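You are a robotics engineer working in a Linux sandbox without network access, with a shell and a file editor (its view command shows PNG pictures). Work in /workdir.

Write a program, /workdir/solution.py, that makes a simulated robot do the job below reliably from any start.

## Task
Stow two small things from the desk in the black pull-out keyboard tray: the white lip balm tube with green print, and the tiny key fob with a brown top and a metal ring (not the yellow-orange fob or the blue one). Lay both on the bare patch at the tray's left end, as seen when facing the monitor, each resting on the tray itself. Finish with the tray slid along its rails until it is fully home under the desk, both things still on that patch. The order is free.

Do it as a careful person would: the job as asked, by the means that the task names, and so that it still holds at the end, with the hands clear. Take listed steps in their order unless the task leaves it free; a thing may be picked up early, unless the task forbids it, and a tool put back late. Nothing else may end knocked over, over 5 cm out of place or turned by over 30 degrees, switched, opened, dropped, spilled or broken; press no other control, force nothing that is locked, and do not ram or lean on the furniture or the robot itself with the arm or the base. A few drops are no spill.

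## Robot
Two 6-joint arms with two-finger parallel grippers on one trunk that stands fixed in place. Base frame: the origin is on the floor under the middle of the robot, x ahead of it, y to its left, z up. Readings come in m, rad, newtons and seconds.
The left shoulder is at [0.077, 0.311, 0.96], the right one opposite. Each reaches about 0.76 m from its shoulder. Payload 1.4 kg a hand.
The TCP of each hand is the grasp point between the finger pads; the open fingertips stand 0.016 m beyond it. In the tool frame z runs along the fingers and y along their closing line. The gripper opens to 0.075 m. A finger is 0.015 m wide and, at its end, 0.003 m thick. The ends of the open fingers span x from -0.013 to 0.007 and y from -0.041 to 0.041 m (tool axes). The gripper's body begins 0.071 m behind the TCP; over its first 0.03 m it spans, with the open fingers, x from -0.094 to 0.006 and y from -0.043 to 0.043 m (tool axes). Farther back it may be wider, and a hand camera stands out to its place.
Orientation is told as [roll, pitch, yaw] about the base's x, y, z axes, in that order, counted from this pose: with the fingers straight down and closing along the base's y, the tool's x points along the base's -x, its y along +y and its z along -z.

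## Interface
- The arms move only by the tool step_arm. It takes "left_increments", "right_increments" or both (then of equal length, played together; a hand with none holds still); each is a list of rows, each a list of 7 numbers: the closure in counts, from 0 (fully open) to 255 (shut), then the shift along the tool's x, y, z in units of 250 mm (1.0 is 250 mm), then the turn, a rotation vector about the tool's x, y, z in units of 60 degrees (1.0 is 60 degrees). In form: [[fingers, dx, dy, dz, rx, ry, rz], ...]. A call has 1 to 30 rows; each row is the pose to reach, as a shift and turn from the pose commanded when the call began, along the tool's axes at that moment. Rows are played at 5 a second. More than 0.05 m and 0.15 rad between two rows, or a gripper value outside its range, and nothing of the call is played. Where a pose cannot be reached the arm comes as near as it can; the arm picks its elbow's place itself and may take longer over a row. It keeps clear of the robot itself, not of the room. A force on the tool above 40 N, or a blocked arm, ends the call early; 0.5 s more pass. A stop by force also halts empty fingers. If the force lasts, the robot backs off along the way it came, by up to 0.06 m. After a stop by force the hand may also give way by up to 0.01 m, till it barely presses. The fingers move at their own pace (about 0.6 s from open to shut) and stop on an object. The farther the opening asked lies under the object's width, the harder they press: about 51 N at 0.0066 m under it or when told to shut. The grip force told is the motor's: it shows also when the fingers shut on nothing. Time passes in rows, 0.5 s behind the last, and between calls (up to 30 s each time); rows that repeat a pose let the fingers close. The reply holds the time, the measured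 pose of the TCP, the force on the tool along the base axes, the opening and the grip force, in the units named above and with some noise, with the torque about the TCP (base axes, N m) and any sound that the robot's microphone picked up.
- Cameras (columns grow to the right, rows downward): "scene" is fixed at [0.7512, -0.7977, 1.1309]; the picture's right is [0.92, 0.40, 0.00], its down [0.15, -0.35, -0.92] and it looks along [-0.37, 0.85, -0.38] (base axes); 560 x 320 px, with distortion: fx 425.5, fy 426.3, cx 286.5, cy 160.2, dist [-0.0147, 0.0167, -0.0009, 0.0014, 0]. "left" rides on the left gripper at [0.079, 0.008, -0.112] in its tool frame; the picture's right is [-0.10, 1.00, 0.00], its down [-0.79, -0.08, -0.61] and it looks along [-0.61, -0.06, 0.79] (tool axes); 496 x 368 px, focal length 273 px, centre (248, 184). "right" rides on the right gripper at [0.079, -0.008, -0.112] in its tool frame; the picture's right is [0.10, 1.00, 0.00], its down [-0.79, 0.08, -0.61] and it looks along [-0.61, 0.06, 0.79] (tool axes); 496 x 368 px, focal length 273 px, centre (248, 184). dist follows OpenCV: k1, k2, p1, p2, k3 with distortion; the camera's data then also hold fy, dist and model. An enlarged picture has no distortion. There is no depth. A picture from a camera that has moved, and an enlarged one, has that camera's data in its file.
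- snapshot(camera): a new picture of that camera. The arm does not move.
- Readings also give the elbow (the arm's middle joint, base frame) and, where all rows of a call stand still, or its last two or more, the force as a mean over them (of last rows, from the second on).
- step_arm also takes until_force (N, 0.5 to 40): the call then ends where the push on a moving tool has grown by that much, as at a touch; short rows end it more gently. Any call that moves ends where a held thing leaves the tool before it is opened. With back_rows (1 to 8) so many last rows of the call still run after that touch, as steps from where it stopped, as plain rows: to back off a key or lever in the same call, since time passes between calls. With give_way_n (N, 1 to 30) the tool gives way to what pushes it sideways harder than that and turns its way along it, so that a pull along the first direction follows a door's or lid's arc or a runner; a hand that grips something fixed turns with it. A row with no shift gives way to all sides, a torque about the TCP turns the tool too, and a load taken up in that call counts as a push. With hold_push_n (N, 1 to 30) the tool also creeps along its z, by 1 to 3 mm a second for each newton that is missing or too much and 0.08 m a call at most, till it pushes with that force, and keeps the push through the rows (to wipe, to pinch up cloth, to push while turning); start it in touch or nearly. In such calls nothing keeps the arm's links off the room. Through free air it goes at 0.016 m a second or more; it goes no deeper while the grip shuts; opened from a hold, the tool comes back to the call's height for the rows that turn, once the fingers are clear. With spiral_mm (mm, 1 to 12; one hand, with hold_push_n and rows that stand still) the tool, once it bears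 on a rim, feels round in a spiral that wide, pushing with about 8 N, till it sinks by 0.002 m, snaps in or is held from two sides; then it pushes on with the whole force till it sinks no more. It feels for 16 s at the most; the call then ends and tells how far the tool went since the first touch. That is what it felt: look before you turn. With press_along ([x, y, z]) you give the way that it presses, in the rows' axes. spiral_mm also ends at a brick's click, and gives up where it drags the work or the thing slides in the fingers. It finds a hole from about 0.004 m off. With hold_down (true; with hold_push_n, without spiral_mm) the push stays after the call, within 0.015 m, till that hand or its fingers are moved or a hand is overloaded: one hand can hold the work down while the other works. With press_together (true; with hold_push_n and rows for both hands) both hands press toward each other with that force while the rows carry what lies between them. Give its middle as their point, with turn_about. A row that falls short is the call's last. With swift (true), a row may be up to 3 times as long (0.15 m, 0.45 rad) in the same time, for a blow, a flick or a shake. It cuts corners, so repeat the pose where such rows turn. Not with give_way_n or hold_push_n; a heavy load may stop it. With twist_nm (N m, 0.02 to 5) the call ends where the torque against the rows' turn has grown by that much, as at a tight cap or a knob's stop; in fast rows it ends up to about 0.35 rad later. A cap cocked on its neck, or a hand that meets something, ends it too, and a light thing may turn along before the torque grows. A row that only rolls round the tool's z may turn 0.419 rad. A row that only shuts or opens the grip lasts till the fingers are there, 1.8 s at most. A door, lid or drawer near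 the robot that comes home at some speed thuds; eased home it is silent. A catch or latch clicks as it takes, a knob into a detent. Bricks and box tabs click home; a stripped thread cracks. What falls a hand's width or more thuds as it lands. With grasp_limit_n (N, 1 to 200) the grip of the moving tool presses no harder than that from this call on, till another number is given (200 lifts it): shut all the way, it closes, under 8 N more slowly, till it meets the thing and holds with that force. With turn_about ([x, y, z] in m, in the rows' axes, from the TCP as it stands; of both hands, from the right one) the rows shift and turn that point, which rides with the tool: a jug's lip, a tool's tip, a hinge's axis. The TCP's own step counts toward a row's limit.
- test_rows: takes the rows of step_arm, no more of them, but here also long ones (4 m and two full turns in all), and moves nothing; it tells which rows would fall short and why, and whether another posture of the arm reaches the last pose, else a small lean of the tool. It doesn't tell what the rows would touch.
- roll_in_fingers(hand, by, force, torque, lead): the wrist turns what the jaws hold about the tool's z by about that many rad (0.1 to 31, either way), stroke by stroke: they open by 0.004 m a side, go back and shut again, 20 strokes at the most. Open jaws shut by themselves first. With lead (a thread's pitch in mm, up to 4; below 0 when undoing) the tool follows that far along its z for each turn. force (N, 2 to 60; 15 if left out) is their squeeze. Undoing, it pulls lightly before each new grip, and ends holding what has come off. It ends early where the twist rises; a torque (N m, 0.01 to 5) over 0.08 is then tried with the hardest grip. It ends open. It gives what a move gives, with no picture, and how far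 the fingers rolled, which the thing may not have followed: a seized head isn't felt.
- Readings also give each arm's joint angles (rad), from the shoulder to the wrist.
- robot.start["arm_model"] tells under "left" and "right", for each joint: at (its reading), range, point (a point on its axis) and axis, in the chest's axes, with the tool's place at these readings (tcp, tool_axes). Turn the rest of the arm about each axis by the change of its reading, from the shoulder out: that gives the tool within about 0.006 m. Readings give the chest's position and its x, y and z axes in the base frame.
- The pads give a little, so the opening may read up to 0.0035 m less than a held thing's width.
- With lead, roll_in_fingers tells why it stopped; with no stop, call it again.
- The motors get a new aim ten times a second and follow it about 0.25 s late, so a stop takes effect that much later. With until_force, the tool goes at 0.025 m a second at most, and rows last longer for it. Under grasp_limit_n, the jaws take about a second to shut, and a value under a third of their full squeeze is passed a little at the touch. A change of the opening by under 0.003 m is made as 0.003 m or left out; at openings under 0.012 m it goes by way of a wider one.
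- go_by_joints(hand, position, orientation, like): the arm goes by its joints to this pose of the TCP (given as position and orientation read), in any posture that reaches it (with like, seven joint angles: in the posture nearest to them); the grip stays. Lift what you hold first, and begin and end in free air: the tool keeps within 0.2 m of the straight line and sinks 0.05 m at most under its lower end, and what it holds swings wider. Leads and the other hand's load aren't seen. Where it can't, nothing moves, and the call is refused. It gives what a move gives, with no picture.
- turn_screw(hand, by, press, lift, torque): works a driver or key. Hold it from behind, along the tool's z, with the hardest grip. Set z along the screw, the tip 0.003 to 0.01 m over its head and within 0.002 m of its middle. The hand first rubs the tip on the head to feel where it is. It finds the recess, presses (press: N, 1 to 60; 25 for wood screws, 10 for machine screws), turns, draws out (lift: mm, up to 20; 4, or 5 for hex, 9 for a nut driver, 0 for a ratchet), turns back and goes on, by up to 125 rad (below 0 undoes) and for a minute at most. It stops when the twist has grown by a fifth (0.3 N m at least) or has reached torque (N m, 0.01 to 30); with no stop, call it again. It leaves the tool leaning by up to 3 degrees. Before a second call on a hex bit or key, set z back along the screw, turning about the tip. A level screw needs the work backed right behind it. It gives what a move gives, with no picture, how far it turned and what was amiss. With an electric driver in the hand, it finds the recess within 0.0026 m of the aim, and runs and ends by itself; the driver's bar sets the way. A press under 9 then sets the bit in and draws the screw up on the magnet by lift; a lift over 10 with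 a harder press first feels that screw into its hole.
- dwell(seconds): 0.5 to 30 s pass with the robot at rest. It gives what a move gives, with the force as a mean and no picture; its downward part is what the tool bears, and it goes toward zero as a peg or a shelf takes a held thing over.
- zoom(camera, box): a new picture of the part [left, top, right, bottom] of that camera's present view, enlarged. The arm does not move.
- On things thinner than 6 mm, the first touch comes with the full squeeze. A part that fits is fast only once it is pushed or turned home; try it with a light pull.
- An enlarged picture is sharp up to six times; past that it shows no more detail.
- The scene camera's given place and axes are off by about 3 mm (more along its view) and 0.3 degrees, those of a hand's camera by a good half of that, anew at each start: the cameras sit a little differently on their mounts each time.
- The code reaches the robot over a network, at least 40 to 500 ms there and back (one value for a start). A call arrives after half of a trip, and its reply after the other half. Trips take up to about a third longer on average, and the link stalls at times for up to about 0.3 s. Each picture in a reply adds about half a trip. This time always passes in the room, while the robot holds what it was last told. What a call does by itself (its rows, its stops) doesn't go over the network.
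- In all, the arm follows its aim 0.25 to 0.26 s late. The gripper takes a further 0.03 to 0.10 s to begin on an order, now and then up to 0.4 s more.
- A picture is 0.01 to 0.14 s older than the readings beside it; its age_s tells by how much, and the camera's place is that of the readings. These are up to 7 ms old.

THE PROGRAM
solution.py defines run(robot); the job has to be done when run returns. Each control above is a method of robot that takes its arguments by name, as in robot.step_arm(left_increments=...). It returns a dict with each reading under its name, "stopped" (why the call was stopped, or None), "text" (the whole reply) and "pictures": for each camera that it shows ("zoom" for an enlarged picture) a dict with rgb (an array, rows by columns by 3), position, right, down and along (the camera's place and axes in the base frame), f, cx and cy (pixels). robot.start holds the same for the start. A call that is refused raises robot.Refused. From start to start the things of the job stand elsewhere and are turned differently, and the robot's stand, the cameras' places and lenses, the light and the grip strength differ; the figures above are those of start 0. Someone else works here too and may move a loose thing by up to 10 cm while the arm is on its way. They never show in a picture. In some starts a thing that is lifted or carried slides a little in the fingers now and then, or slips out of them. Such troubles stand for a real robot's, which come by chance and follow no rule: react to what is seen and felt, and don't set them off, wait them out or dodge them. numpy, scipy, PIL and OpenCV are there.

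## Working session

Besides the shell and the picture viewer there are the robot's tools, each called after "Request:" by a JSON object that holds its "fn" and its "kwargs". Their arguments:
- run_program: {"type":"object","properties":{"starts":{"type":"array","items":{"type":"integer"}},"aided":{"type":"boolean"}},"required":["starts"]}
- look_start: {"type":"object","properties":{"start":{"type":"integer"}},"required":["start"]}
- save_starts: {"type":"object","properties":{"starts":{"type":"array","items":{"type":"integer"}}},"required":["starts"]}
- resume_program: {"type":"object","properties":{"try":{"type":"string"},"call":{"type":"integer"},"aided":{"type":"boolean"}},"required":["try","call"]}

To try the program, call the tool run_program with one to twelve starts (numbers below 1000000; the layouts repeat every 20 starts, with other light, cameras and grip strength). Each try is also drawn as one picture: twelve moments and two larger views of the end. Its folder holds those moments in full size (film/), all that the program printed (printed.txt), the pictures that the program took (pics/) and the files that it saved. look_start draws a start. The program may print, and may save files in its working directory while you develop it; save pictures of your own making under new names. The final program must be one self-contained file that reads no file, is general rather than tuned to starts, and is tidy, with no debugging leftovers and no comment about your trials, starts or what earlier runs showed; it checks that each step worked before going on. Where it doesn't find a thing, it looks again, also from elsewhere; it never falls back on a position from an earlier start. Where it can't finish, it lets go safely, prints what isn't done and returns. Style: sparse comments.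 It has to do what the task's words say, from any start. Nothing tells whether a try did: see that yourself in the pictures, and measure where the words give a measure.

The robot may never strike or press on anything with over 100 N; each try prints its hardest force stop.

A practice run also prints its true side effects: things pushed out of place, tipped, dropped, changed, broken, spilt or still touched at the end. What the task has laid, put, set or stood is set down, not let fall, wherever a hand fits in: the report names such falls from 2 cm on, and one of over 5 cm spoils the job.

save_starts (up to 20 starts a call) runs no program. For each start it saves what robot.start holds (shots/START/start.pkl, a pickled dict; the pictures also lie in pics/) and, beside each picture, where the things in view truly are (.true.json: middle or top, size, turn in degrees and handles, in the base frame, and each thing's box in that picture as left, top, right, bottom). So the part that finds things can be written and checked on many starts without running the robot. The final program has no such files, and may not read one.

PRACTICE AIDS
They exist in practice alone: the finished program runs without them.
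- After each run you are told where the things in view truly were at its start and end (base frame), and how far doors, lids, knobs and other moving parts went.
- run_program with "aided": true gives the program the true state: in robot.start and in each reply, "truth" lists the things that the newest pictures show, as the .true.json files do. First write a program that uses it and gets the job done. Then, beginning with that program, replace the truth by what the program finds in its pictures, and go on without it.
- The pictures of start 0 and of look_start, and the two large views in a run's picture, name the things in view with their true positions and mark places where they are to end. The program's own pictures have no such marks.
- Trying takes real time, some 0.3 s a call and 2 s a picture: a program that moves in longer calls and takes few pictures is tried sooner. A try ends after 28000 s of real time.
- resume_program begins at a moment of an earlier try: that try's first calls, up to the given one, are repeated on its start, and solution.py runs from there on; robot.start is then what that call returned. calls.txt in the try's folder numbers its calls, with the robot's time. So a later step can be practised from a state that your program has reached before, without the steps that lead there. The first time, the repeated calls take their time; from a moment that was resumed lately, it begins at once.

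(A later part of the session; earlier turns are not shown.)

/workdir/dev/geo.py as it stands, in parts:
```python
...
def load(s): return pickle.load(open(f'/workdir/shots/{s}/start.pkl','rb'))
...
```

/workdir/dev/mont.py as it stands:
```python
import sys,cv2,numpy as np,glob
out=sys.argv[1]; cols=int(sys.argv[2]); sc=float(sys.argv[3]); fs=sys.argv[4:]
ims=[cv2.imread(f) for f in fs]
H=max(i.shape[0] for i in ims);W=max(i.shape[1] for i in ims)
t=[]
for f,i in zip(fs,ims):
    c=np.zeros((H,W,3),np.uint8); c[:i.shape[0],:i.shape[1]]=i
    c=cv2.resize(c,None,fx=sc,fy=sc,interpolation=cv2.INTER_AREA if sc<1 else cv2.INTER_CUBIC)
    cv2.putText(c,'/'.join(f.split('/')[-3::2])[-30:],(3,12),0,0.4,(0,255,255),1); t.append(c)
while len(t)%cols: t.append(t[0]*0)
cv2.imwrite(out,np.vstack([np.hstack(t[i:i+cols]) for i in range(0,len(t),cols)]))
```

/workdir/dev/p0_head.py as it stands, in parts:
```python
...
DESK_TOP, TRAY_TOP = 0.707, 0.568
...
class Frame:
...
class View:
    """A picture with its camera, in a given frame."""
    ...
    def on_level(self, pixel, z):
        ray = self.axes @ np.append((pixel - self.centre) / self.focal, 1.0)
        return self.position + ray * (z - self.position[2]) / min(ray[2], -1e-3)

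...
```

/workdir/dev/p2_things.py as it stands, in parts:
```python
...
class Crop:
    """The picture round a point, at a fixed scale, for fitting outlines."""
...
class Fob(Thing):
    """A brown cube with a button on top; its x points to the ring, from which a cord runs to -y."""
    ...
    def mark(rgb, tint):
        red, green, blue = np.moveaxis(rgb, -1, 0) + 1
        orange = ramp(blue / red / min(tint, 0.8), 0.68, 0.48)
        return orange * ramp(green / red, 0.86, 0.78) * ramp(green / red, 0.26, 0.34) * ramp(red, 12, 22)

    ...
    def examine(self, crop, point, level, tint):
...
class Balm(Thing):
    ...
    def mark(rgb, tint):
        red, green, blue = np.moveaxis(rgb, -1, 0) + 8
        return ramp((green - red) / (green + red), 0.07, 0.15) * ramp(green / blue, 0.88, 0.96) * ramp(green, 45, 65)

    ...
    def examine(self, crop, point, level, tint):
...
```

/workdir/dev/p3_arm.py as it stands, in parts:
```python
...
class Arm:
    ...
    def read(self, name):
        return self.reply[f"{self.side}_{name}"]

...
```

```bash
cd /workdir; cat > dev/raw.py <<'E'
import sys,pickle,numpy as np
np.set_printoptions(precision=4,suppress=True,linewidth=220)
L=pickle.load(open(f'runs/{sys.argv[1]}/log.pkl','rb'))
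for rng in sys.argv[2:]:
  a,b=map(int,rng.split('-'))
  for i in range(a,b+1):
    name,kw,r,fr=L[i]
    side='right' if 'right_increments' in kw else 'left'
    if name!='step_arm': print(i,name); continue
    o,ax=fr
    rows=np.array(kw[side+'_increments'])
    print(i,side[0],f"t{r['clock']}",len(rows),'p',(np.array(r[side+'_position'])-o)@ax,'F',np.round(np.array(r[side+'_force'])@ax),'q',np.array(r[side+'_joint angles']),'w',r[side+'_gripper_width'],r['stopped'] or '')
  print()
E
python dev/raw.py 012_start36 102-110 204-221 288-296; python - <<'E'
import pickle
L=pickle.load(open('/workdir/runs/012_start36/log.pkl','rb'))
print(L[219][2]['text']); print(L[0][2]['arm_model']['left']['range'])
E
ls runs/012_start36/pics | head -50 | tr '\n' ' '
```

```text
102 l t128.1 10 p [ 0.0134 -0.0424  0.7752] F [-7.  1.  1.] q [0.768 1.066 0.    1.096 0.637 1.674 1.874] w 0.0144 
103 l t130.5 9 p [ 0.0141 -0.0442  0.637 ] F [-7. -0.  3.] q [0.771 1.407 0.    0.995 0.407 1.676 1.88 ] w 0.0144 
104 l t131.7 3 p [ 0.0135 -0.0428  0.6201] F [-2.  0.  2.] q [0.771 1.454 0.    0.972 0.377 1.682 1.883] w 0.0144 
105 l t132.5 1 p [ 0.0153 -0.0435  0.6197] F [-8.  1.  5.] q [0.771 1.463 0.    0.956 0.384 1.682 1.887] w 0.0144 
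106 l t133.3 1 p [ 0.0159 -0.0429  0.6192] F [-11.  -1.   7.] q [0.771 1.468 0.    0.944 0.389 1.682 1.887] w 0.0144 
107 l t134.1 1 p [ 0.0167 -0.043   0.6186] F [-7. -0.  6.] q [0.771 1.475 0.    0.929 0.401 1.682 1.887] w 0.0144 
108 l t135.1 2 p [ 0.0155 -0.0433  0.6211] F [ 2.  1. -1.] q [0.771 1.459 0.    0.958 0.386 1.682 1.89 ] w 0.0144 
109 l t136.9 6 p [ 0.0058 -0.0424  0.6155] F [ 5. -0. -3.] q [0.771 1.454 0.    0.979 0.398 1.684 1.888] w 0.0324 
110 l t138.4 5 p [ 0.0081 -0.0417  0.6606] F [ 4.  0. -3.] q [0.77  1.323 0.    1.061 0.442 1.682 1.887] w 0.0324 

204 l t255.7 4 p [ 0.0249 -0.071   0.6246] F [-2.  1.  1.] q [ 0.824  1.546  0.     0.731  0.351  1.306 -0.579] w 0.0425 
205 l t256.6 2 p [ 0.0306 -0.0725  0.6238] F [-1.  0.  1.] q [ 0.826  1.573  0.     0.684  0.356  1.304 -0.579] w 0.0425 
206 l t257.6 2 p [ 0.022  -0.0724  0.6113] F [ 2.  1. -1.] q [ 0.826  1.6    0.     0.667  0.379  1.306 -0.579] w 0.0425 
207 l t258.4 1 p [ 0.0229 -0.0719  0.6105] F [12.  0. -5.] q [ 0.826  1.607  0.     0.656  0.382  1.309 -0.579] w 0.0425 
208 l t259.2 1 p [ 0.0144 -0.0717  0.6036] F [ 6.  1. -3.] q [ 0.827  1.604  0.     0.688  0.377  1.309 -0.579] w 0.0425 
209 l t260.2 2 p [ 0.0232 -0.0711  0.6153] F [-4. -0.  0.] q [ 0.826  1.576  0.     0.707  0.353  1.309 -0.579] w 0.0425 
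210 l t261.0 1 p [ 0.0318 -0.072   0.624 ] F [-5.  0.  2.] q [ 0.826  1.573  0.     0.688  0.349  1.309 -0.578] w 0.0425 
211 l t261.8 1 p [ 0.0353 -0.0717  0.6276] F [-9.  0.  3.] q [ 0.826  1.569  0.     0.682  0.346  1.309 -0.578] w 0.0425 
212 l t262.6 1 p [ 0.0352 -0.0724  0.623 ] F [ 0.  0. -1.] q [ 0.826  1.59   0.     0.658  0.351  1.309 -0.578] w 0.0425 
213 l t263.4 1 p [ 0.0349 -0.0722  0.6218] F [-5.  1.  2.] q [ 0.826  1.593  0.     0.654  0.351  1.309 -0.578] w 0.0425 
214 l t264.2 1 p [ 0.0355 -0.0724  0.617 ] F [ 3.  1. -0.] q [ 0.826  1.614  0.     0.632  0.351  1.309 -0.578] w 0.0425 
215 l t265.0 1 p [ 0.0348 -0.0724  0.6152] F [-9.  0.  3.] q [ 0.826  1.616  0.     0.635  0.346  1.309 -0.578] w 0.0425 
216 l t265.8 1 p [ 0.0344 -0.0722  0.6112] F [-4. -0.  2.] q [ 0.826  1.634  0.     0.613  0.354  1.309 -0.578] w 0.0425 
217 l t266.6 1 p [ 0.0352 -0.0721  0.6092] F [-10.   0.   5.] q [ 0.826  1.644  0.     0.604  0.349  1.309 -0.578] w 0.0425 
218 l t267.4 1 p [ 0.0309 -0.0724  0.6021] F [-22.   1.   9.] q [ 0.826  1.656  0.     0.602  0.353  1.309 -0.578] w 0.0425 
219 l t268.4 1 p [ 0.0212 -0.0721  0.5905] F [15.  0. -8.] q [ 0.827  1.677  0.     0.595  0.37   1.309 -0.578] w 0.0425 stopped in row 1 (left hand): the force on the tool passed its limit at 40 N (the readings are from after the stop); the commanded pose is now the measured one
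220 l t270.0 5 p [ 0.024  -0.0712  0.6495] F [13.  1. -6.] q [ 0.824  1.456  0.     0.819  0.354  1.309 -0.579] w 0.0425 
221 l t276.7 30 p [-0.0332 -0.1227  0.6836] F [ 2. -1. -2.] q [0.92  1.272 0.    1.009 0.651 1.698 1.442] w 0.0425 

288 l t344.6 1 p [ 0.0192 -0.0732  0.6185] F [-0. -1.  1.] q [ 0.843  1.496  0.     0.883  0.223  1.349 -0.623] w 0.0425 
289 l t345.4 1 p [ 0.0152 -0.0742  0.6149] F [ 9.  0. -4.] q [ 0.845  1.497  0.     0.892  0.225  1.349 -0.623] w 0.0425 
290 l t346.2 1 p [ 0.0129 -0.0716  0.6143] F [-7. -1.  1.] q [ 0.84   1.484  0.     0.925  0.202  1.347 -0.628] w 0.0425 
291 l t347.0 1 p [ 0.0187 -0.0723  0.6206] F [-4.  1.  1.] q [ 0.841  1.482  0.     0.909  0.206  1.347 -0.627] w 0.0425 
292 l t347.8 1 p [ 0.0217 -0.0723  0.6227] F [-6.  1.  4.] q [ 0.841  1.48   0.     0.902  0.204  1.347 -0.627] w 0.0425 
293 l t348.6 1 p [ 0.0246 -0.0732  0.6234] F [-12.   0.   6.] q [ 0.841  1.487  0.     0.89   0.202  1.347 -0.627] w 0.0425 
294 l t349.6 2 p [ 0.0132 -0.0722  0.6247] F [ 6.  0. -5.] q [ 0.841  1.454  0.     0.941  0.22   1.347 -0.627] w 0.0425 
295 zoom
296 l t353.1 2 p [ 0.0149 -0.072   0.6292] F [-0. -0. -0.] q [ 0.841  1.443  0.     0.944  0.22   1.346 -0.628] w 0.0 

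clock: 268.4
left_position: [0.446, -0.1484, 0.5905]
left_orientation: [0.084, -0.552, -1.496]
left_force: [10.8, -10.4, -7.7]
left_moment: [0.06, 0.04, -0.01]
left_gripper_width: 0.0425
left_finger_force: 0.0
left_joint angles: [0.827, 1.677, 0.0, 0.595, 0.37, 1.309, -0.578]
left_elbow: [0.251, 0.0919, 0.9319]
right_position: [0.2508, -0.3989, 0.979]
right_orientation: [0.011, -0.002, -0.004]
right_force: [0.4, 0.7, -0.3]
right_moment: [0.0, -0.02, -0.04]
right_gripper_width: 0.0
right_finger_force: 0.2
right_joint angles: [-0.407, -0.063, 0.0, 1.89, 1.316, 1.56, -0.403]
right_elbow: [0.063, -0.301, 1.223]
left joints allow a turn about the tool's z of: [1.396, -0.524]
chest position: [-0.0, 0.0, 0.96]
chest axes: [[1.0, 0.0, 0.0], [0.0, 1.0, 0.0], [0.0, 0.0, 1.0]]
stops so far: 1, the hardest at 40 N
stopped in row 1 (left hand): the force on the tool passed its limit at 40 N (the readings are from after the stop); the commanded pose is now the measured one
[[-2.58309, 3.01942], [-1.53589, 2.05949], [0.0, 0.0], [0.03491, 3.05433], [-1.53589, 1.53589], [0.03491, 3.10669], [-2.05949, 2.05949]]
000_left.json 000_left.png 000_right.json 000_right.png 000_scene.json 000_scene.png 004_left.json 004_left.png 006_left.json 006_left.png 008_left.json 008_left.png 012_left.json 012_left.png 014_zoom.json 014_zoom.png 016_zoom.json 016_zoom.png 033_zoom.json 033_zoom.png 051_zoom.json 051_zoom.png 072_zoom.json 072_zoom.png 077_zoom.json 077_zoom.png 080_zoom.json 080_zoom.png 082_zoom.json 082_zoom.png 099_zoom.json 099_zoom.png 114_zoom.json 114_zoom.png 132_zoom.json 132_zoom.png 163_zoom.json 163_zoom.png 169_left.json 169_left.png 173_zoom.json 173_zoom.png 175_zoom.json 175_zoom.png 207_left.json 207_left.png 211_zoom.json 211_zoom.png 213_zoom.json 213_zoom.png 
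```

```bash
cd /workdir; python dev/mont.py v/m.png 3 1.0 runs/012_start36/pics/132_zoom.png runs/012_start36/pics/163_zoom.png runs/012_start36/pics/474_zoom.png runs/012_start36/pics/169_left.png $(ls runs/012_start8/pics/*zoom.png | tail -1) $(ls runs/012_start13/pics/*zoom.png | tail -1)
```

```text
(no output)
```

View /workdir/v/m.png

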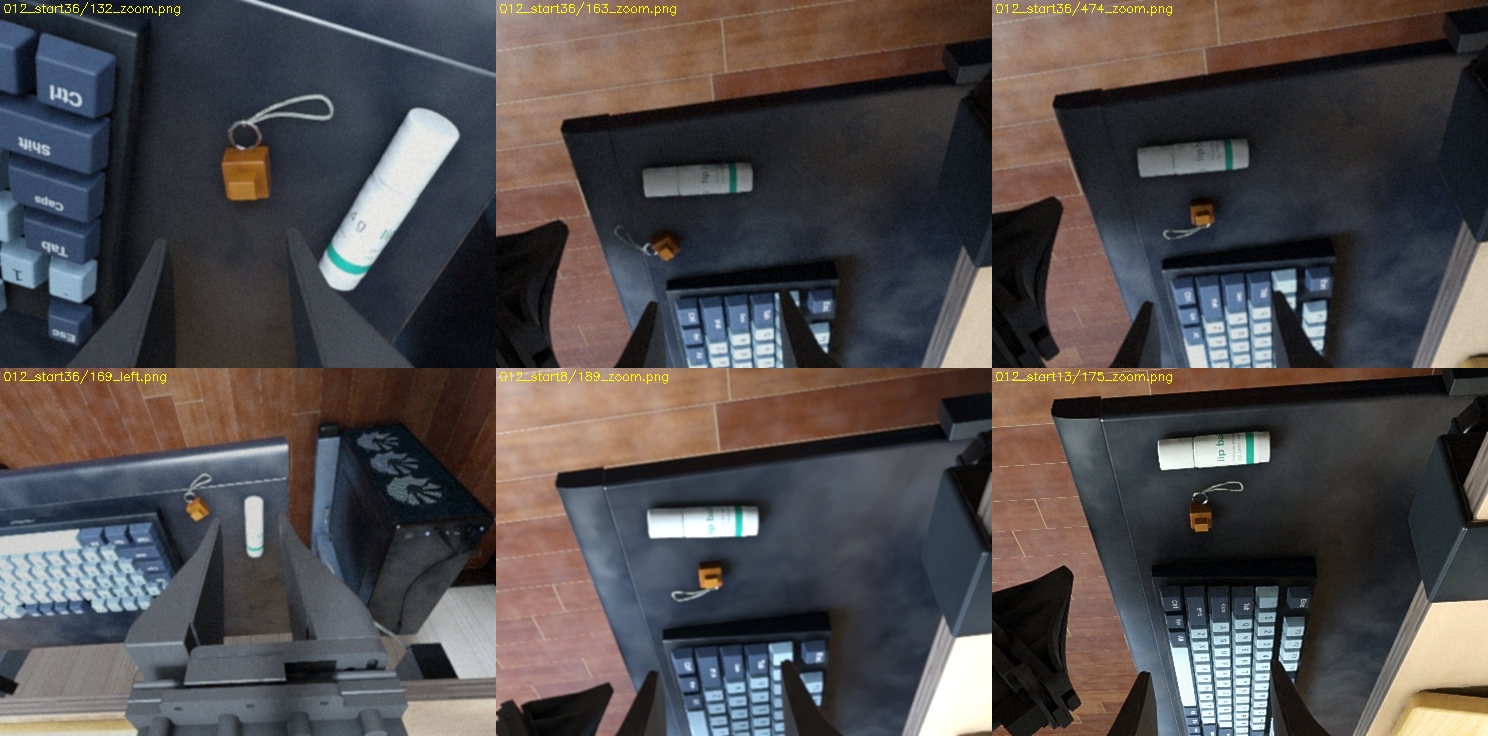

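```bash
cd /workdir; cat dev/lib.py | head -40; cat > /tmp/a.py <<'E'
exec(open('/workdir/dev/lib.py').read())
import pickle
L=pickle.load(open('/workdir/runs/012_start36/log.pkl','rb'))
for n in (138,430,466):
    name,kw,r,fr=L[n]
    v=View(r['pictures']['zoom'],Frame(*fr)); print(v.position)
    m=Fob.mark(cv2.GaussianBlur(v.rgb,(0,0),.7),.8)>.5
    _,_,st,ce=cv2.connectedComponentsWithStats(m.astype(np.uint8))
    for c,x in zip(st[1:,4],ce[1:]):
        p=v.on_level(x,TRAY_TOP+.008)
        if -.09<p[0]<.2 and abs(p[1])<.15 and c>30: print(c,p,np.linalg.norm((p-v.position)[:2]), Fob().examine(Crop(v,p),p,TRAY_TOP,.8))
E
python /tmp/a.py; grep -v "False) -> None" runs/012_start8/trace.txt | grep -v "^  push" | cut -c1-250 | sed -n 28,75p
```

```text
import sys; sys.path.insert(0,'/workdir/dev')
import glob
for _f in sorted(glob.glob('/workdir/dev/p[0-4]_*.py')): exec(compile(open(_f).read(),_f,'exec'))
import geo
np.set_printoptions(precision=4,suppress=True,linewidth=160)
class Fake:
    class Refused(Exception): pass
    def __init__(s,n): s.start=geo.load(n)
def trueframe(n):
    O=geo.origin(n); return BASE.shifted(O[0],O[1],-np.pi/4)
[-0.2535 -0.023   0.8772]
7940 [-0.063   0.0779  0.576 ] 0.2155708449999525 Sighting(x=np.float64(-0.07165768669811755), y=np.float64(0.0858440928897461), angle=np.float64(-0.1041235038577601), level=0.568, score=np.float32(-0.24318224), sureness=np.float32(0.008849442))
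97 [-0.0899 -0.0316  0.576 ] 0.16383084045176047 Sighting(x=np.float64(-0.08397734144039501), y=np.float64(-0.03136749175545871), angle=np.float64(1.5566857489619217), level=0.568, score=np.float32(0.095642924), sureness=np.float32(0.027506538))
755 [-0.0767  0.0232  0.576 ] 0.18272683786121888 Sighting(x=np.float64(-0.07478766762269748), y=np.float64(0.02239246817762912), angle=np.float64(1.5964630338576775), level=0.568, score=np.float32(-0.04404646), sureness=np.float32(0.0047766007))
125 [-0.0726  0.0492  0.576 ] 0.19476254883644042 Sighting(x=np.float64(-0.07226977236806399), y=np.float64(0.08606097427551537), angle=np.float64(6.179397518148782), level=0.568, score=np.float32(-0.21249217), sureness=np.float32(0.0035585389))
65 [-0.0822 -0.0289  0.576 ] 0.1714165798362175 Sighting(x=np.float64(-0.08393620318200073), y=np.float64(-0.03133542558348675), angle=np.float64(1.5599470616792896), level=0.568, score=np.float32(0.09442273), sureness=np.float32(0.033182412))
167 [-0.0738 -0.0072  0.576 ] 0.18033342433246213 Sighting(x=np.float64(-0.07891792820889273), y=np.float64(-0.009798591293875746), angle=np.float64(4.840336534891443), level=0.568, score=np.float32(0.061408713), sureness=np.float32(0.0044332296))
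187 [-0.0494  0.0019  0.576 ] 0.20561536883331558 Sighting(x=np.float64(-0.04760236573494402), y=np.float64(0.020674427999694173), angle=np.float64(1.0296709790736667), level=0.568, score=np.float32(-0.035024762), sureness=np.float32(0.0048221275))
583 [-0.0443 -0.0155  0.576 ] 0.20935554139678417 Sighting(x=np.float64(-0.04343522426058188), y=np.float64(-0.015215214311989887), angle=np.float64(4.223896087247025), level=0.568, score=np.float32(0.23548238), sureness=np.float32(0.020146191))
506 [ 0.0859 -0.0801  0.576 ] 0.3441541310615149 Sighting(x=np.float64(0.0878087159900113), y=np.float64(-0.08029232643330537), angle=np.float64(5.165844275149819), level=0.568, score=np.float32(0.9798251), sureness=np.float32(0.09980413))
[-0.2523 -0.0231  0.8776]
339 [-0.0696  0.0223  0.576 ] 0.18826246950297643 Sighting(x=np.float64(-0.04701659020219588), y=np.float64(0.021118863174115585), angle=np.float64(1.0146527952520255), level=0.568, score=np.float32(-0.019858718), sureness=np.float32(0.023268588))
71 [-0.0698  0.0507  0.576 ] 0.19679682354776598 Sighting(x=np.float64(-0.05533168679504543), y=np.float64(0.08899858549312595), angle=np.float64(1.6090519543424548), level=0.568, score=np.float32(0.169213), sureness=np.float32(0.016319394))
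1470 [-0.0642  0.0838  0.576 ] 0.21634392110052858 Sighting(x=np.float64(-0.055264579464864), y=np.float64(0.08888219613253781), angle=np.float64(1.5972466306638884), level=0.568, score=np.float32(0.17354617), sureness=np.float32(0.024054654))
156 [-0.073  -0.0064  0.576 ] 0.18005010952967826 Sighting(x=np.float64(-0.06692854285221432), y=np.float64(-0.0069667886754081225), angle=np.float64(4.765261641240273), level=0.568, score=np.float32(-0.20107251), sureness=np.float32(0.00021852925))
3530 [-0.0499  0.0583  0.576 ] 0.21813143725258105 Sighting(x=np.float64(-0.05264253872017811), y=np.float64(0.06775188532587688), angle=np.float64(6.178560948815464), level=0.568, score=np.float32(-0.24894655), sureness=np.float32(0.026507527))
186 [-0.0482  0.0031  0.576 ] 0.20578319257629837 Sighting(x=np.float64(-0.04663797307788501), y=np.float64(0.02103860563199919), angle=np.float64(1.0273105957264113), level=0.568, score=np.float32(-0.017264664), sureness=np.float32(0.023621038))
553 [-0.0439 -0.0152  0.576 ] 0.20850680728304513 Sighting(x=np.float64(-0.04238090001138726), y=np.float64(-0.01485755502884107), angle=np.float64(4.12110626295161), level=0.568, score=np.float32(0.23893403), sureness=np.float32(0.0004644841))
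36 [-0.0386  0.0012  0.576 ] 0.21506041703560427 Sighting(x=np.float64(-0.046571338507444014), y=np.float64(0.020771492488297936), angle=np.float64(1.0347659306200356), level=0.568, score=np.float32(-0.020163298), sureness=np.float32(0.021007322))
449 [ 0.0793 -0.0436  0.576 ] 0.33218089411553076 Sighting(x=np.float64(0.08132021891967953), y=np.float64(-0.0438602216135588), angle=np.float64(0.1464555589157457), level=0.568, score=np.float32(0.87028015), sureness=np.float32(0.0443405))
[-0.252  -0.0209  0.8789]
396 [-0.0705  0.0246  0.576 ] 0.18707734768762146 Sighting(x=np.float64(-0.06635521019739461), y=np.float64(0.023591257364621632), angle=np.float64(1.7468439305369943), level=0.568, score=np.float32(-0.17334445), sureness=np.float32(0.012491964))
82 [-0.0711  0.0517  0.576 ] 0.19495174123233935 Sighting(x=np.float64(-0.057179369022409506), y=np.float64(0.08943651880770498), angle=np.float64(1.6583776946711795), level=0.568, score=np.float32(0.033448458), sureness=np.float32(0.062365294))
1923 [-0.0646  0.0884  0.576 ] 0.21700750975557045 Sighting(x=np.float64(-0.05689009210054526), y=np.float64(0.08928495871827863), angle=np.float64(1.731835266638522), level=0.568, score=np.float32(0.048763037), sureness=np.float32(0.046235234))
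127 [-0.0724 -0.0045  0.576 ] 0.18035023969629987 Sighting(x=np.float64(-0.06974481024319928), y=np.float64(-0.006182962889496089), angle=np.float64(0.10582447416552353), level=0.568, score=np.float32(-0.04341854), sureness=np.float32(0.011763245))
3101 [-0.0496  0.0598  0.576 ] 0.21795809360700083 Sighting(x=np.float64(-0.05280826532368638), y=np.float64(0.06956143393623601), angle=np.float64(6.220941411040908), level=0.568, score=np.float32(-0.29904607), sureness=np.float32(0.013324909))
158 [-0.0478  0.004   0.576 ] 0.20569537703819965 Sighting(x=np.float64(-0.047116279768951004), y=np.float64(0.024418248861378104), angle=np.float64(0.9761141093518663), level=0.568, score=np.float32(-0.07904446), sureness=np.float32(0.009309687))
516 [-0.0432 -0.0128  0.576 ] 0.20896246389074688 Sighting(x=np.float64(-0.04211476964930262), y=np.float64(-0.01322097687511236), angle=np.float64(4.201403252947399), level=0.568, score=np.float32(0.2256217), sureness=np.float32(0.014926314))
435 [ 0.0786 -0.0435  0.576 ] 0.3314109775743225 Sighting(x=np.float64(0.08039256233621439), y=np.float64(-0.04385079271835957), angle=np.float64(0.11047245508794871), level=0.568, score=np.float32(0.87079763), sureness=np.float32(0.03445614))
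[31 t49.0] carry([-0.0259 -0.0377  0.576 ](90,12,12)) -> True
[43 t61.2] touch_down(0.5559999999999999) -> 0.5779413331722862 @[-0.0225 -0.0391  0.5868](90,12,13) d[-5.  0. -0.] F[ 7. -2. -3.] w0.0154 |fob [-0.2412  0.1276  0.712 ] yaw 110 tilt 3 |balm [-0.0329 -0.0257  0.5767] yaw 87 tilt 92
[44 t63.1] set_opening(0.032) -> True @[-0.0261 -0.0384  0.588 ](90,12,12) d[-1. -0.  1.] F[ 1. -0. -0.] w0.0323 |fob [-0.2412  0.1276  0.712 ] yaw 110 tilt 3 |balm [-0.0326 -0.025   0.576 ] yaw 84 tilt 90
[45 t64.8] let_go() -> None |fob [-0.2412  0.1276  0.712 ] yaw 110 tilt 3 |balm [-0.0397 -0.0236  0.576 ] yaw 84 tilt 90
[46 t64.8] spot(lip balm, view) -> S(-0.0266 -0.0388 83 lv0.5779 sc0.99 su1.00) |fob [-0.2412  0.1276  0.712 ] yaw 110 tilt 3 |balm [-0.0397 -0.0236  0.576 ] yaw 84 tilt 90
[46 t64.8] check(lip balm) -> None |fob [-0.2412  0.1276  0.712 ] yaw 110 tilt 3 |balm [-0.0397 -0.0236  0.576 ] yaw 84 tilt 90
[47 t66.2] set_opening(0.042) -> True @[-0.0298 -0.0375  0.6338](90,12,11) d[ 2. -1.  9.] F[ 5. -1. -4.] w0.0425 |fob [-0.2412  0.1276  0.712 ] yaw 110 tilt 3 |balm [-0.0397 -0.0236  0.576 ] yaw 84 tilt 90
[47 t66.2] search(key fob) -> S(-0.2340 0.1069 97 lv0.7070 sc0.73 su0.02)
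[48 t70.1] travel([-0.232   0.0899  0.802 ](97,20,0)) -> True @[-0.2316  0.0884  0.7985](97,20,-0) d[-0.  1.  3.] F[ 7. -1. -3.] w0.0425
[49 t70.1] spot(key fob, view) -> S(-0.2390 0.1093 110 lv0.7070 sc0.88 su0.02) |fob [-0.2489  0.1142  0.72  ] yaw 110 tilt 3 |balm [-0.0397 -0.0236  0.576 ] yaw 84 tilt 90
[50 t72.2] travel([-0.2376  0.1055  0.7583](110,20,-0)) -> True @[-0.2368  0.1049  0.7622](109,20,0) d[-1.  1. -4.] F[-3. -0.  3.] w0.0425
[51 t72.2] spot(key fob, view) -> S(-0.2421 0.1086 112 lv0.7070 sc0.86 su0.02) |fob [-0.2489  0.1142  0.72  ] yaw 110 tilt 3 |balm [-0.0397 -0.0236  0.576 ] yaw 84 tilt 90
[51 t72.2] hover(key fob, S(-0.2340 0.1069 97 lv0.7070 sc0.73 su0.02)) -> S(-0.2421 0.1086 112 lv0.7070 sc0.86 su0.02)
[53 t74.8] settle([-0.2421  0.1086  0.737 ](112,20,-0)) -> True @[-0.2414  0.1085  0.7366](112,20,0) d[-3. -0. -4.] F[-0. -0.  2.] w0.0425
[63 t84.0] touch_down(0.695) -> 0.7105123841818826 @[-0.2428  0.1091  0.7186](112,20,0) d[-2. -1. -0.] F[ 1. -1.  1.] w0.0425 |fob [-0.2489  0.1142  0.72  ] yaw 110 tilt 3 |balm [-0.0397 -0.0236  0.576 ] yaw 84 tilt 90
[67 t88.1] settle([-0.2443  0.1047  0.7296](112,20,-0)) -> True @[-0.2444  0.1037  0.7292](112,20,0) d[-3. -1. -4.] F[-0. -0.  1.] w0.0425
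[75 t95.4] touch_down(0.6985123841818826) -> 0.7105732394954251 @[-0.2459  0.1036  0.7186](112,20,-0) d[-1. -1. -0.] F[ 1.  0. -1.] w0.0425 |fob [-0.2489  0.1142  0.72  ] yaw 110 tilt 3 |balm [-0.0397 -0.0236  0.576 ] yaw 84 tilt 90
[76 t95.4] straddle(key fob, S(-0.2421 0.1086 112 lv0.7070 sc0.86 su0.02)) -> S(-0.2441 0.1032 -69 lv0.7106 sc0.82 su0.04) |fob [-0.2489  0.1142  0.72  ] yaw 110 tilt 3 |balm [-0.0397 -0.0236  0.576 ] yaw 84 tilt 90
[77 t98.6] set_opening(0.0) -> True @[-0.2482  0.1029  0.7193](112,20,-0) d[ 1. -1. -1.] F[ 2. -0.  0.] w0.0143 |fob [-0.2539  0.1121  0.72  ] yaw 112 tilt 5 |balm [-0.0397 -0.0236  0.576 ] yaw 84 tilt 90
[77 t98.6] pick(key fob) -> (array([[ 0.9404,  0.    , -0.3401],
       [ 0.0007, -1.    ,  0.0019],
        cpu1.1
[77 t98.6] plan_place(key fob) -> [ 0.0145 -0.0564  0.576 ](-30,32,-4) cpu1.5
[80 t112.0] travel([-0.015  0.108  0.772](-30,32,-4), (-0.39, -0.02, 0.108, 0.3, 0.7669999999999999, 0.7969999999999999)) -> True @[-0.0138  0.1065  0.7768](-30,32,-4) d[-1.  2. -5.] F[-3. -1. -1.] w0.0143
[83 t118.8] settle([ 0.0145 -0.0564  0.61  ](-30,32,-4), 0.003) -> True @[ 0.0168 -0.0576  0.6111](-30,32,-4) d[-2. -1. -6.] F[1. 0. 0.] w0.0143
[83 t118.8] carry([ 0.0145 -0.0564  0.576 ](-30,32,-4)) -> True
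[94 t130.7] touch_down(0.5559999999999999) -> 0.5831871470526844 @[ 0.0195 -0.0583  0.5925](-30,33,-4) d[-4. -0. -0.] F[ 7. -1. -2.] w0.0143 |fob [ 0.0077 -0.0364  0.582 ] yaw -29 tilt 13 |balm [-0.0397 -0.0236  0.576 ] yaw 84 tilt 90
[95 t132.6] set_opening(0.032) -> True @[ 0.0167 -0.0557  0.5912](-30,32,-5) d[-2. -3.  2.] F[ 2.  0. -2.] w0.0323 |fob [ 0.0092 -0.0378  0.581 ] yaw -29 tilt 3 |balm [-0.0397 -0.0236  0.576 ] yaw 84 tilt 90
[96 t134.3] let_go() -> None |fob [ 0.0092 -0.0378  0.581 ] yaw -29 tilt 3 |balm [-0.0397 -0.0236  0.576 ] yaw 84 tilt 90
[97 t134.3] spot(lip balm, view) -> None |fob [ 0.0092 -0.0378  0.581 ] yaw -29 tilt 3 |balm [-0.0397 -0.0236  0.576 ] yaw 84 tilt 90
[97 t134.3] spot(key fob, view) -> S(0.0249 -0.0587 -31 lv0.5832 sc0.78 su0.11) |fob [ 0.0092 -0.0378  0.581 ] yaw -29 tilt 3 |balm [-0.0397 -0.0236  0.576 ] yaw 84 tilt 90
[97 t134.3] check(key fob) -> None |fob [ 0.0092 -0.0378  0.581 ] yaw -29 tilt 3 |balm [-0.0397 -0.0236  0.576 ] yaw 84 tilt 90
[98 t135.7] set_opening(0.042) -> True @[ 0.0095 -0.0553  0.6353](-30,31,-4) d[ 6. -3.  9.] F[ 2. -1. -3.] w0.0422 |fob [ 0.0092 -0.0378  0.581 ] yaw -29 tilt 3 |balm [-0.0397 -0.0236  0.576 ] yaw 84 tilt 90
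[98 t135.7] search(key fob) -> S(0.0249 -0.0587 -31 lv0.5832 sc0.78 su0.11)
[99 t136.9] travel([-0.0005 -0.0438  0.6716](-31,36,0)) -> True @[-0.0046 -0.0445  0.6643](-30,35,0) d[4. 1. 7.] F[10. -1. -5.] w0.0422
[100 t136.9] spot(key fob, view) -> S(0.0279 -0.0554 -31 lv0.5832 sc0.78 su0.11) |fob [ 0.0092 -0.0378  0.581 ] yaw -29 tilt 3 |balm [-0.0397 -0.0236  0.576 ] yaw 84 tilt 90
[101 t138.6] travel([ 0.0218 -0.0518  0.6329](-31,36,0)) -> True @[ 0.0234 -0.0506  0.6385](-31,37,-0) d[-2. -1. -6.] F[-10.   1.   4.] w0.0422
[102 t138.6] spot(key fob, view) -> S(0.0220 -0.0564 -33 lv0.5832 sc0.75 su0.08) |fob [ 0.0092 -0.0378  0.581 ] yaw -29 tilt 3 |balm [-0.0397 -0.0236  0.576 ] yaw 84 tilt 90
[102 t138.6] hover(key fob, S(0.0249 -0.0587 -31 lv0.5832 sc0.78 su0.11)) -> S(0.0220 -0.0564 -33 lv0.5832 sc0.75 su0.08)
[104 t141.4] settle([ 0.022  -0.0564  0.6132](-33,32,-5)) -> True @[ 0.0224 -0.0557  0.6128](-33,32,-5) d[-3. -1. -7.] F[-5.  1.  3.] w0.0422
[115 t151.2] touch_down(0.5711871470526844) -> 0.5811640847391468 @[ 0.024  -0.0564  0.5916](-33,32,-5) d[-4. -1. -1.] F[ 9. -2. -3.] w0.0422 |fob [ 0.0092 -0.0378  0.581 ] yaw -29 tilt 3 |balm [-0.0397 -0.0236  0.576 ] yaw 84 tilt 90
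[116 t151.2] straddle(key fob, S(0.0220 -0.0564 -33 lv0.5832 sc0.75 su0.08)) -> S(0.0214 -0.0590 -31 lv0.5812 sc0.65 su0.08) |fob [ 0.0092 -0.0378  0.581 ] yaw -29 tilt 3 |balm [-0.0397 -0.0236  0.576 ] yaw 84 tilt 90
[117 t154.6] set_opening(0.0) -> True @[ 0.0196 -0.0558  0.5909](-33,31,-5) d[ 0. -1. -0.] F[ 2. -0.  1.] w0.0143 |fob [ 0.0092 -0.0364  0.582 ] yaw -32 tilt 5 |balm [-0.0397 -0.0236  0.576 ] yaw 84 tilt 90
[117 t154.6] pick(key fob) -> (array([[-0.8462, -0.    , -0.5329],
       [-0.0495,  0.9957,  0.0786],
       
[117 t154.6] plan_place(key fob) -> [ 0.0107 -0.0406  0.576 ](0,32,-0) cpu1.2
[119 t160.0] travel([ 0.0107 -0.0406  0.636 ](0,32,-0), (-0.03, 0.03, -0.07, 0.03, 0.618, 0.6579999999999999)) -> True @[ 0.0041 -0.0388  0.6261](-0,31,-0) d[ 7. -2. 10.] F[ 7. -1. -5.] w0.0143
```

```bash
cd /workdir; grep -E "^  push|!!" runs/012_start8/trace.txt | tail -38 | cut -c1-150; grep -c thud runs/01[0-2]*/trace.txt | grep -v ":0"
```

```text
  push [155] @[ 0.0258 -0.0974  0.5782](90,46,0) d[ -1.  -1. -10.] F[-2. -5. 16.] tray 0.24
  push [156] @[ 0.0243 -0.0996  0.5792](90,45,-0) d[ 1.  2. -0.] F[-0. -2. -4.] tray 0.24
  push [157] @[ 0.0241 -0.0997  0.6047](90,45,-0) d[1. 2. 2.] F[ 1. -1. -4.] tray 0.24
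  push [158] @[ 0.142  -0.1524  0.6066](91,64,1) d[-2. -1. -2.] F[-0. -0.  3.] tray 0.24
  push [159] @[ 0.1421 -0.154   0.5665](90,63,0) d[-2.  1. -2.] F[-0.  0.  3.] tray 0.24
  push [160] @[ 0.1415 -0.1521  0.5655](90,64,0) d[-4.  0. -2.] F[ 1. -0.  2.] tray 0.24
  push [163] @[ 0.1403 -0.1455  0.5676](91,64,1) d[-2. -0. -3.] F[-0. -1.  3.] tray 0.24
  push [164] @[ 0.1396 -0.1411  0.5653](91,64,1) d[-2.  1. -3.] F[ 1. -3.  5.] tray 0.24
  push [165] @[ 0.1375 -0.1357  0.5656](90,64,-0) d[ 0.  2. -0.] F[ 1. -1. -0.] tray 0.24
  push [166] @[ 0.137  -0.1345  0.5659](88,64,-1) d[ 1.  7. -0.] F[ 1. -5.  1.] tray 0.24
  push [167] @[ 0.1367 -0.1333  0.5661](86,64,-3) d[ 1. 11.  2.] F[ 0. -8.  3.] tray 0.2399
  push [168] @[ 0.1362 -0.1322  0.566 ](84,63,-4) d[ 2. 16.  2.] F[ -1. -13.   8.] tray 0.239
  push [169] @[ 0.1362 -0.1279  0.5664](84,63,-4) d[ 2. 18.  5.] F[ -2. -13.   6.] tray 0.235
  push [170] @[ 0.1362 -0.1235  0.5665](84,63,-4) d[ 2. 19.  5.] F[ -2. -13.   5.] tray 0.2309
  push [171] @[ 0.136  -0.1188  0.5664](84,62,-4) d[ 2. 21.  6.] F[ -1. -14.   7.] tray 0.2261
  push [172] @[ 0.1359 -0.1142  0.5668](84,62,-4) d[ 2. 22.  7.] F[ -3. -14.   7.] tray 0.222
  push [173] @[ 0.1356 -0.0953  0.5669](81,63,-7) d[ 2. 23.  8.] F[ -0. -14.  10.] tray 0.2029
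  push [174] @[ 0.1352 -0.0749  0.5667](80,65,-8) d[ 3. 23.  8.] F[ -1. -13.  11.] tray 0.1827
  push [175] @[ 0.1351 -0.0544  0.5667](80,67,-8) d[ 3. 22.  8.] F[ -1. -14.  10.] tray 0.1622
  push [176] @[ 0.135  -0.0336  0.5667](79,69,-10) d[ 3. 22.  8.] F[ -1. -14.  10.] tray 0.1416
  push [177] @[ 0.135  -0.0122  0.5664](80,71,-10) d[ 3. 20.  8.] F[ -3. -15.  11.] tray 0.1202
  push [178] @[0.1352 0.0072 0.5664](80,73,-10) d[ 3. 21.  7.] F[ -2. -15.  12.] tray 0.1011
  push [179] @[0.1352 0.0274 0.5663](80,75,-11) d[ 3. 21.  8.] F[ -2. -15.  11.] tray 0.0809
  push [180] @[0.1351 0.0476 0.5666](81,77,-10) d[ 3. 20.  7.] F[ -3. -16.  11.] tray 0.0607
  push [181] @[0.1349 0.0685 0.5665](80,80,-11) d[ 3. 20.  7.] F[ -4. -15.  11.] tray 0.04
  push [182] @[0.1351 0.0901 0.5664](80,82,-11) d[ 3. 18.  6.] F[ -3. -15.  10.] tray 0.0182
  push [183] @[0.135  0.0949 0.5668](82,83,-10) d[ 3. 16.  5.] F[ -1. -13.   6.] tray 0.0134
  push [184] @[0.1347 0.0979 0.5662](83,83,-9) d[ 3. 16.  4.] F[ -3. -14.  10.] tray 0.0103
  push [185] @[0.1348 0.1005 0.5664](83,83,-8) d[ 3. 16.  5.] F[ -2. -16.  10.] tray 0.0079
  push [186] @[0.1347 0.1028 0.5665](85,84,-6) d[ 3. 17.  5.] F[ -2. -13.   8.] tray 0.0054
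  push [187] @[0.1346 0.1054 0.5665](86,84,-6) d[ 3. 18.  5.] F[ -3. -15.  10.] tray 0.0027
   !! 188 ['heard: thud']
  push [188] @[0.1347 0.1083 0.5663](86,84,-6) d[ 3. 18.  5.] F[ -4. -17.  11.] tray -0.0
  push [189] @[0.1345 0.1085 0.5663](83,84,-9) d[ 3. 20.  6.] F[ -6. -21.  14.] tray -0.0
  push [190] @[0.1344 0.1088 0.5665](83,84,-9) d[ 3. 23.  7.] F[ -4. -20.  13.] tray -0.0
  push [191] @[0.1343 0.1092 0.5666](82,84,-10) d[ 4. 26.  9.] F[ -5. -23.  12.] tray -0.0
  push [192] @[0.1371 0.0613 0.5593](85,80,-5) d[3. 3. 7.] F[-0.  1. -2.] tray -0.0
  push [193] @[ 0.1374 -0.0501  0.5613](89,70,-1) d[3. 2. 4.] F[-0.  1.  0.] tray -0.0
runs/010_start12/trace.txt:1
runs/010_start36/trace.txt:1
runs/011_start10/trace.txt:1
runs/011_start9/trace.txt:1
runs/012_start8/trace.txt:1
```

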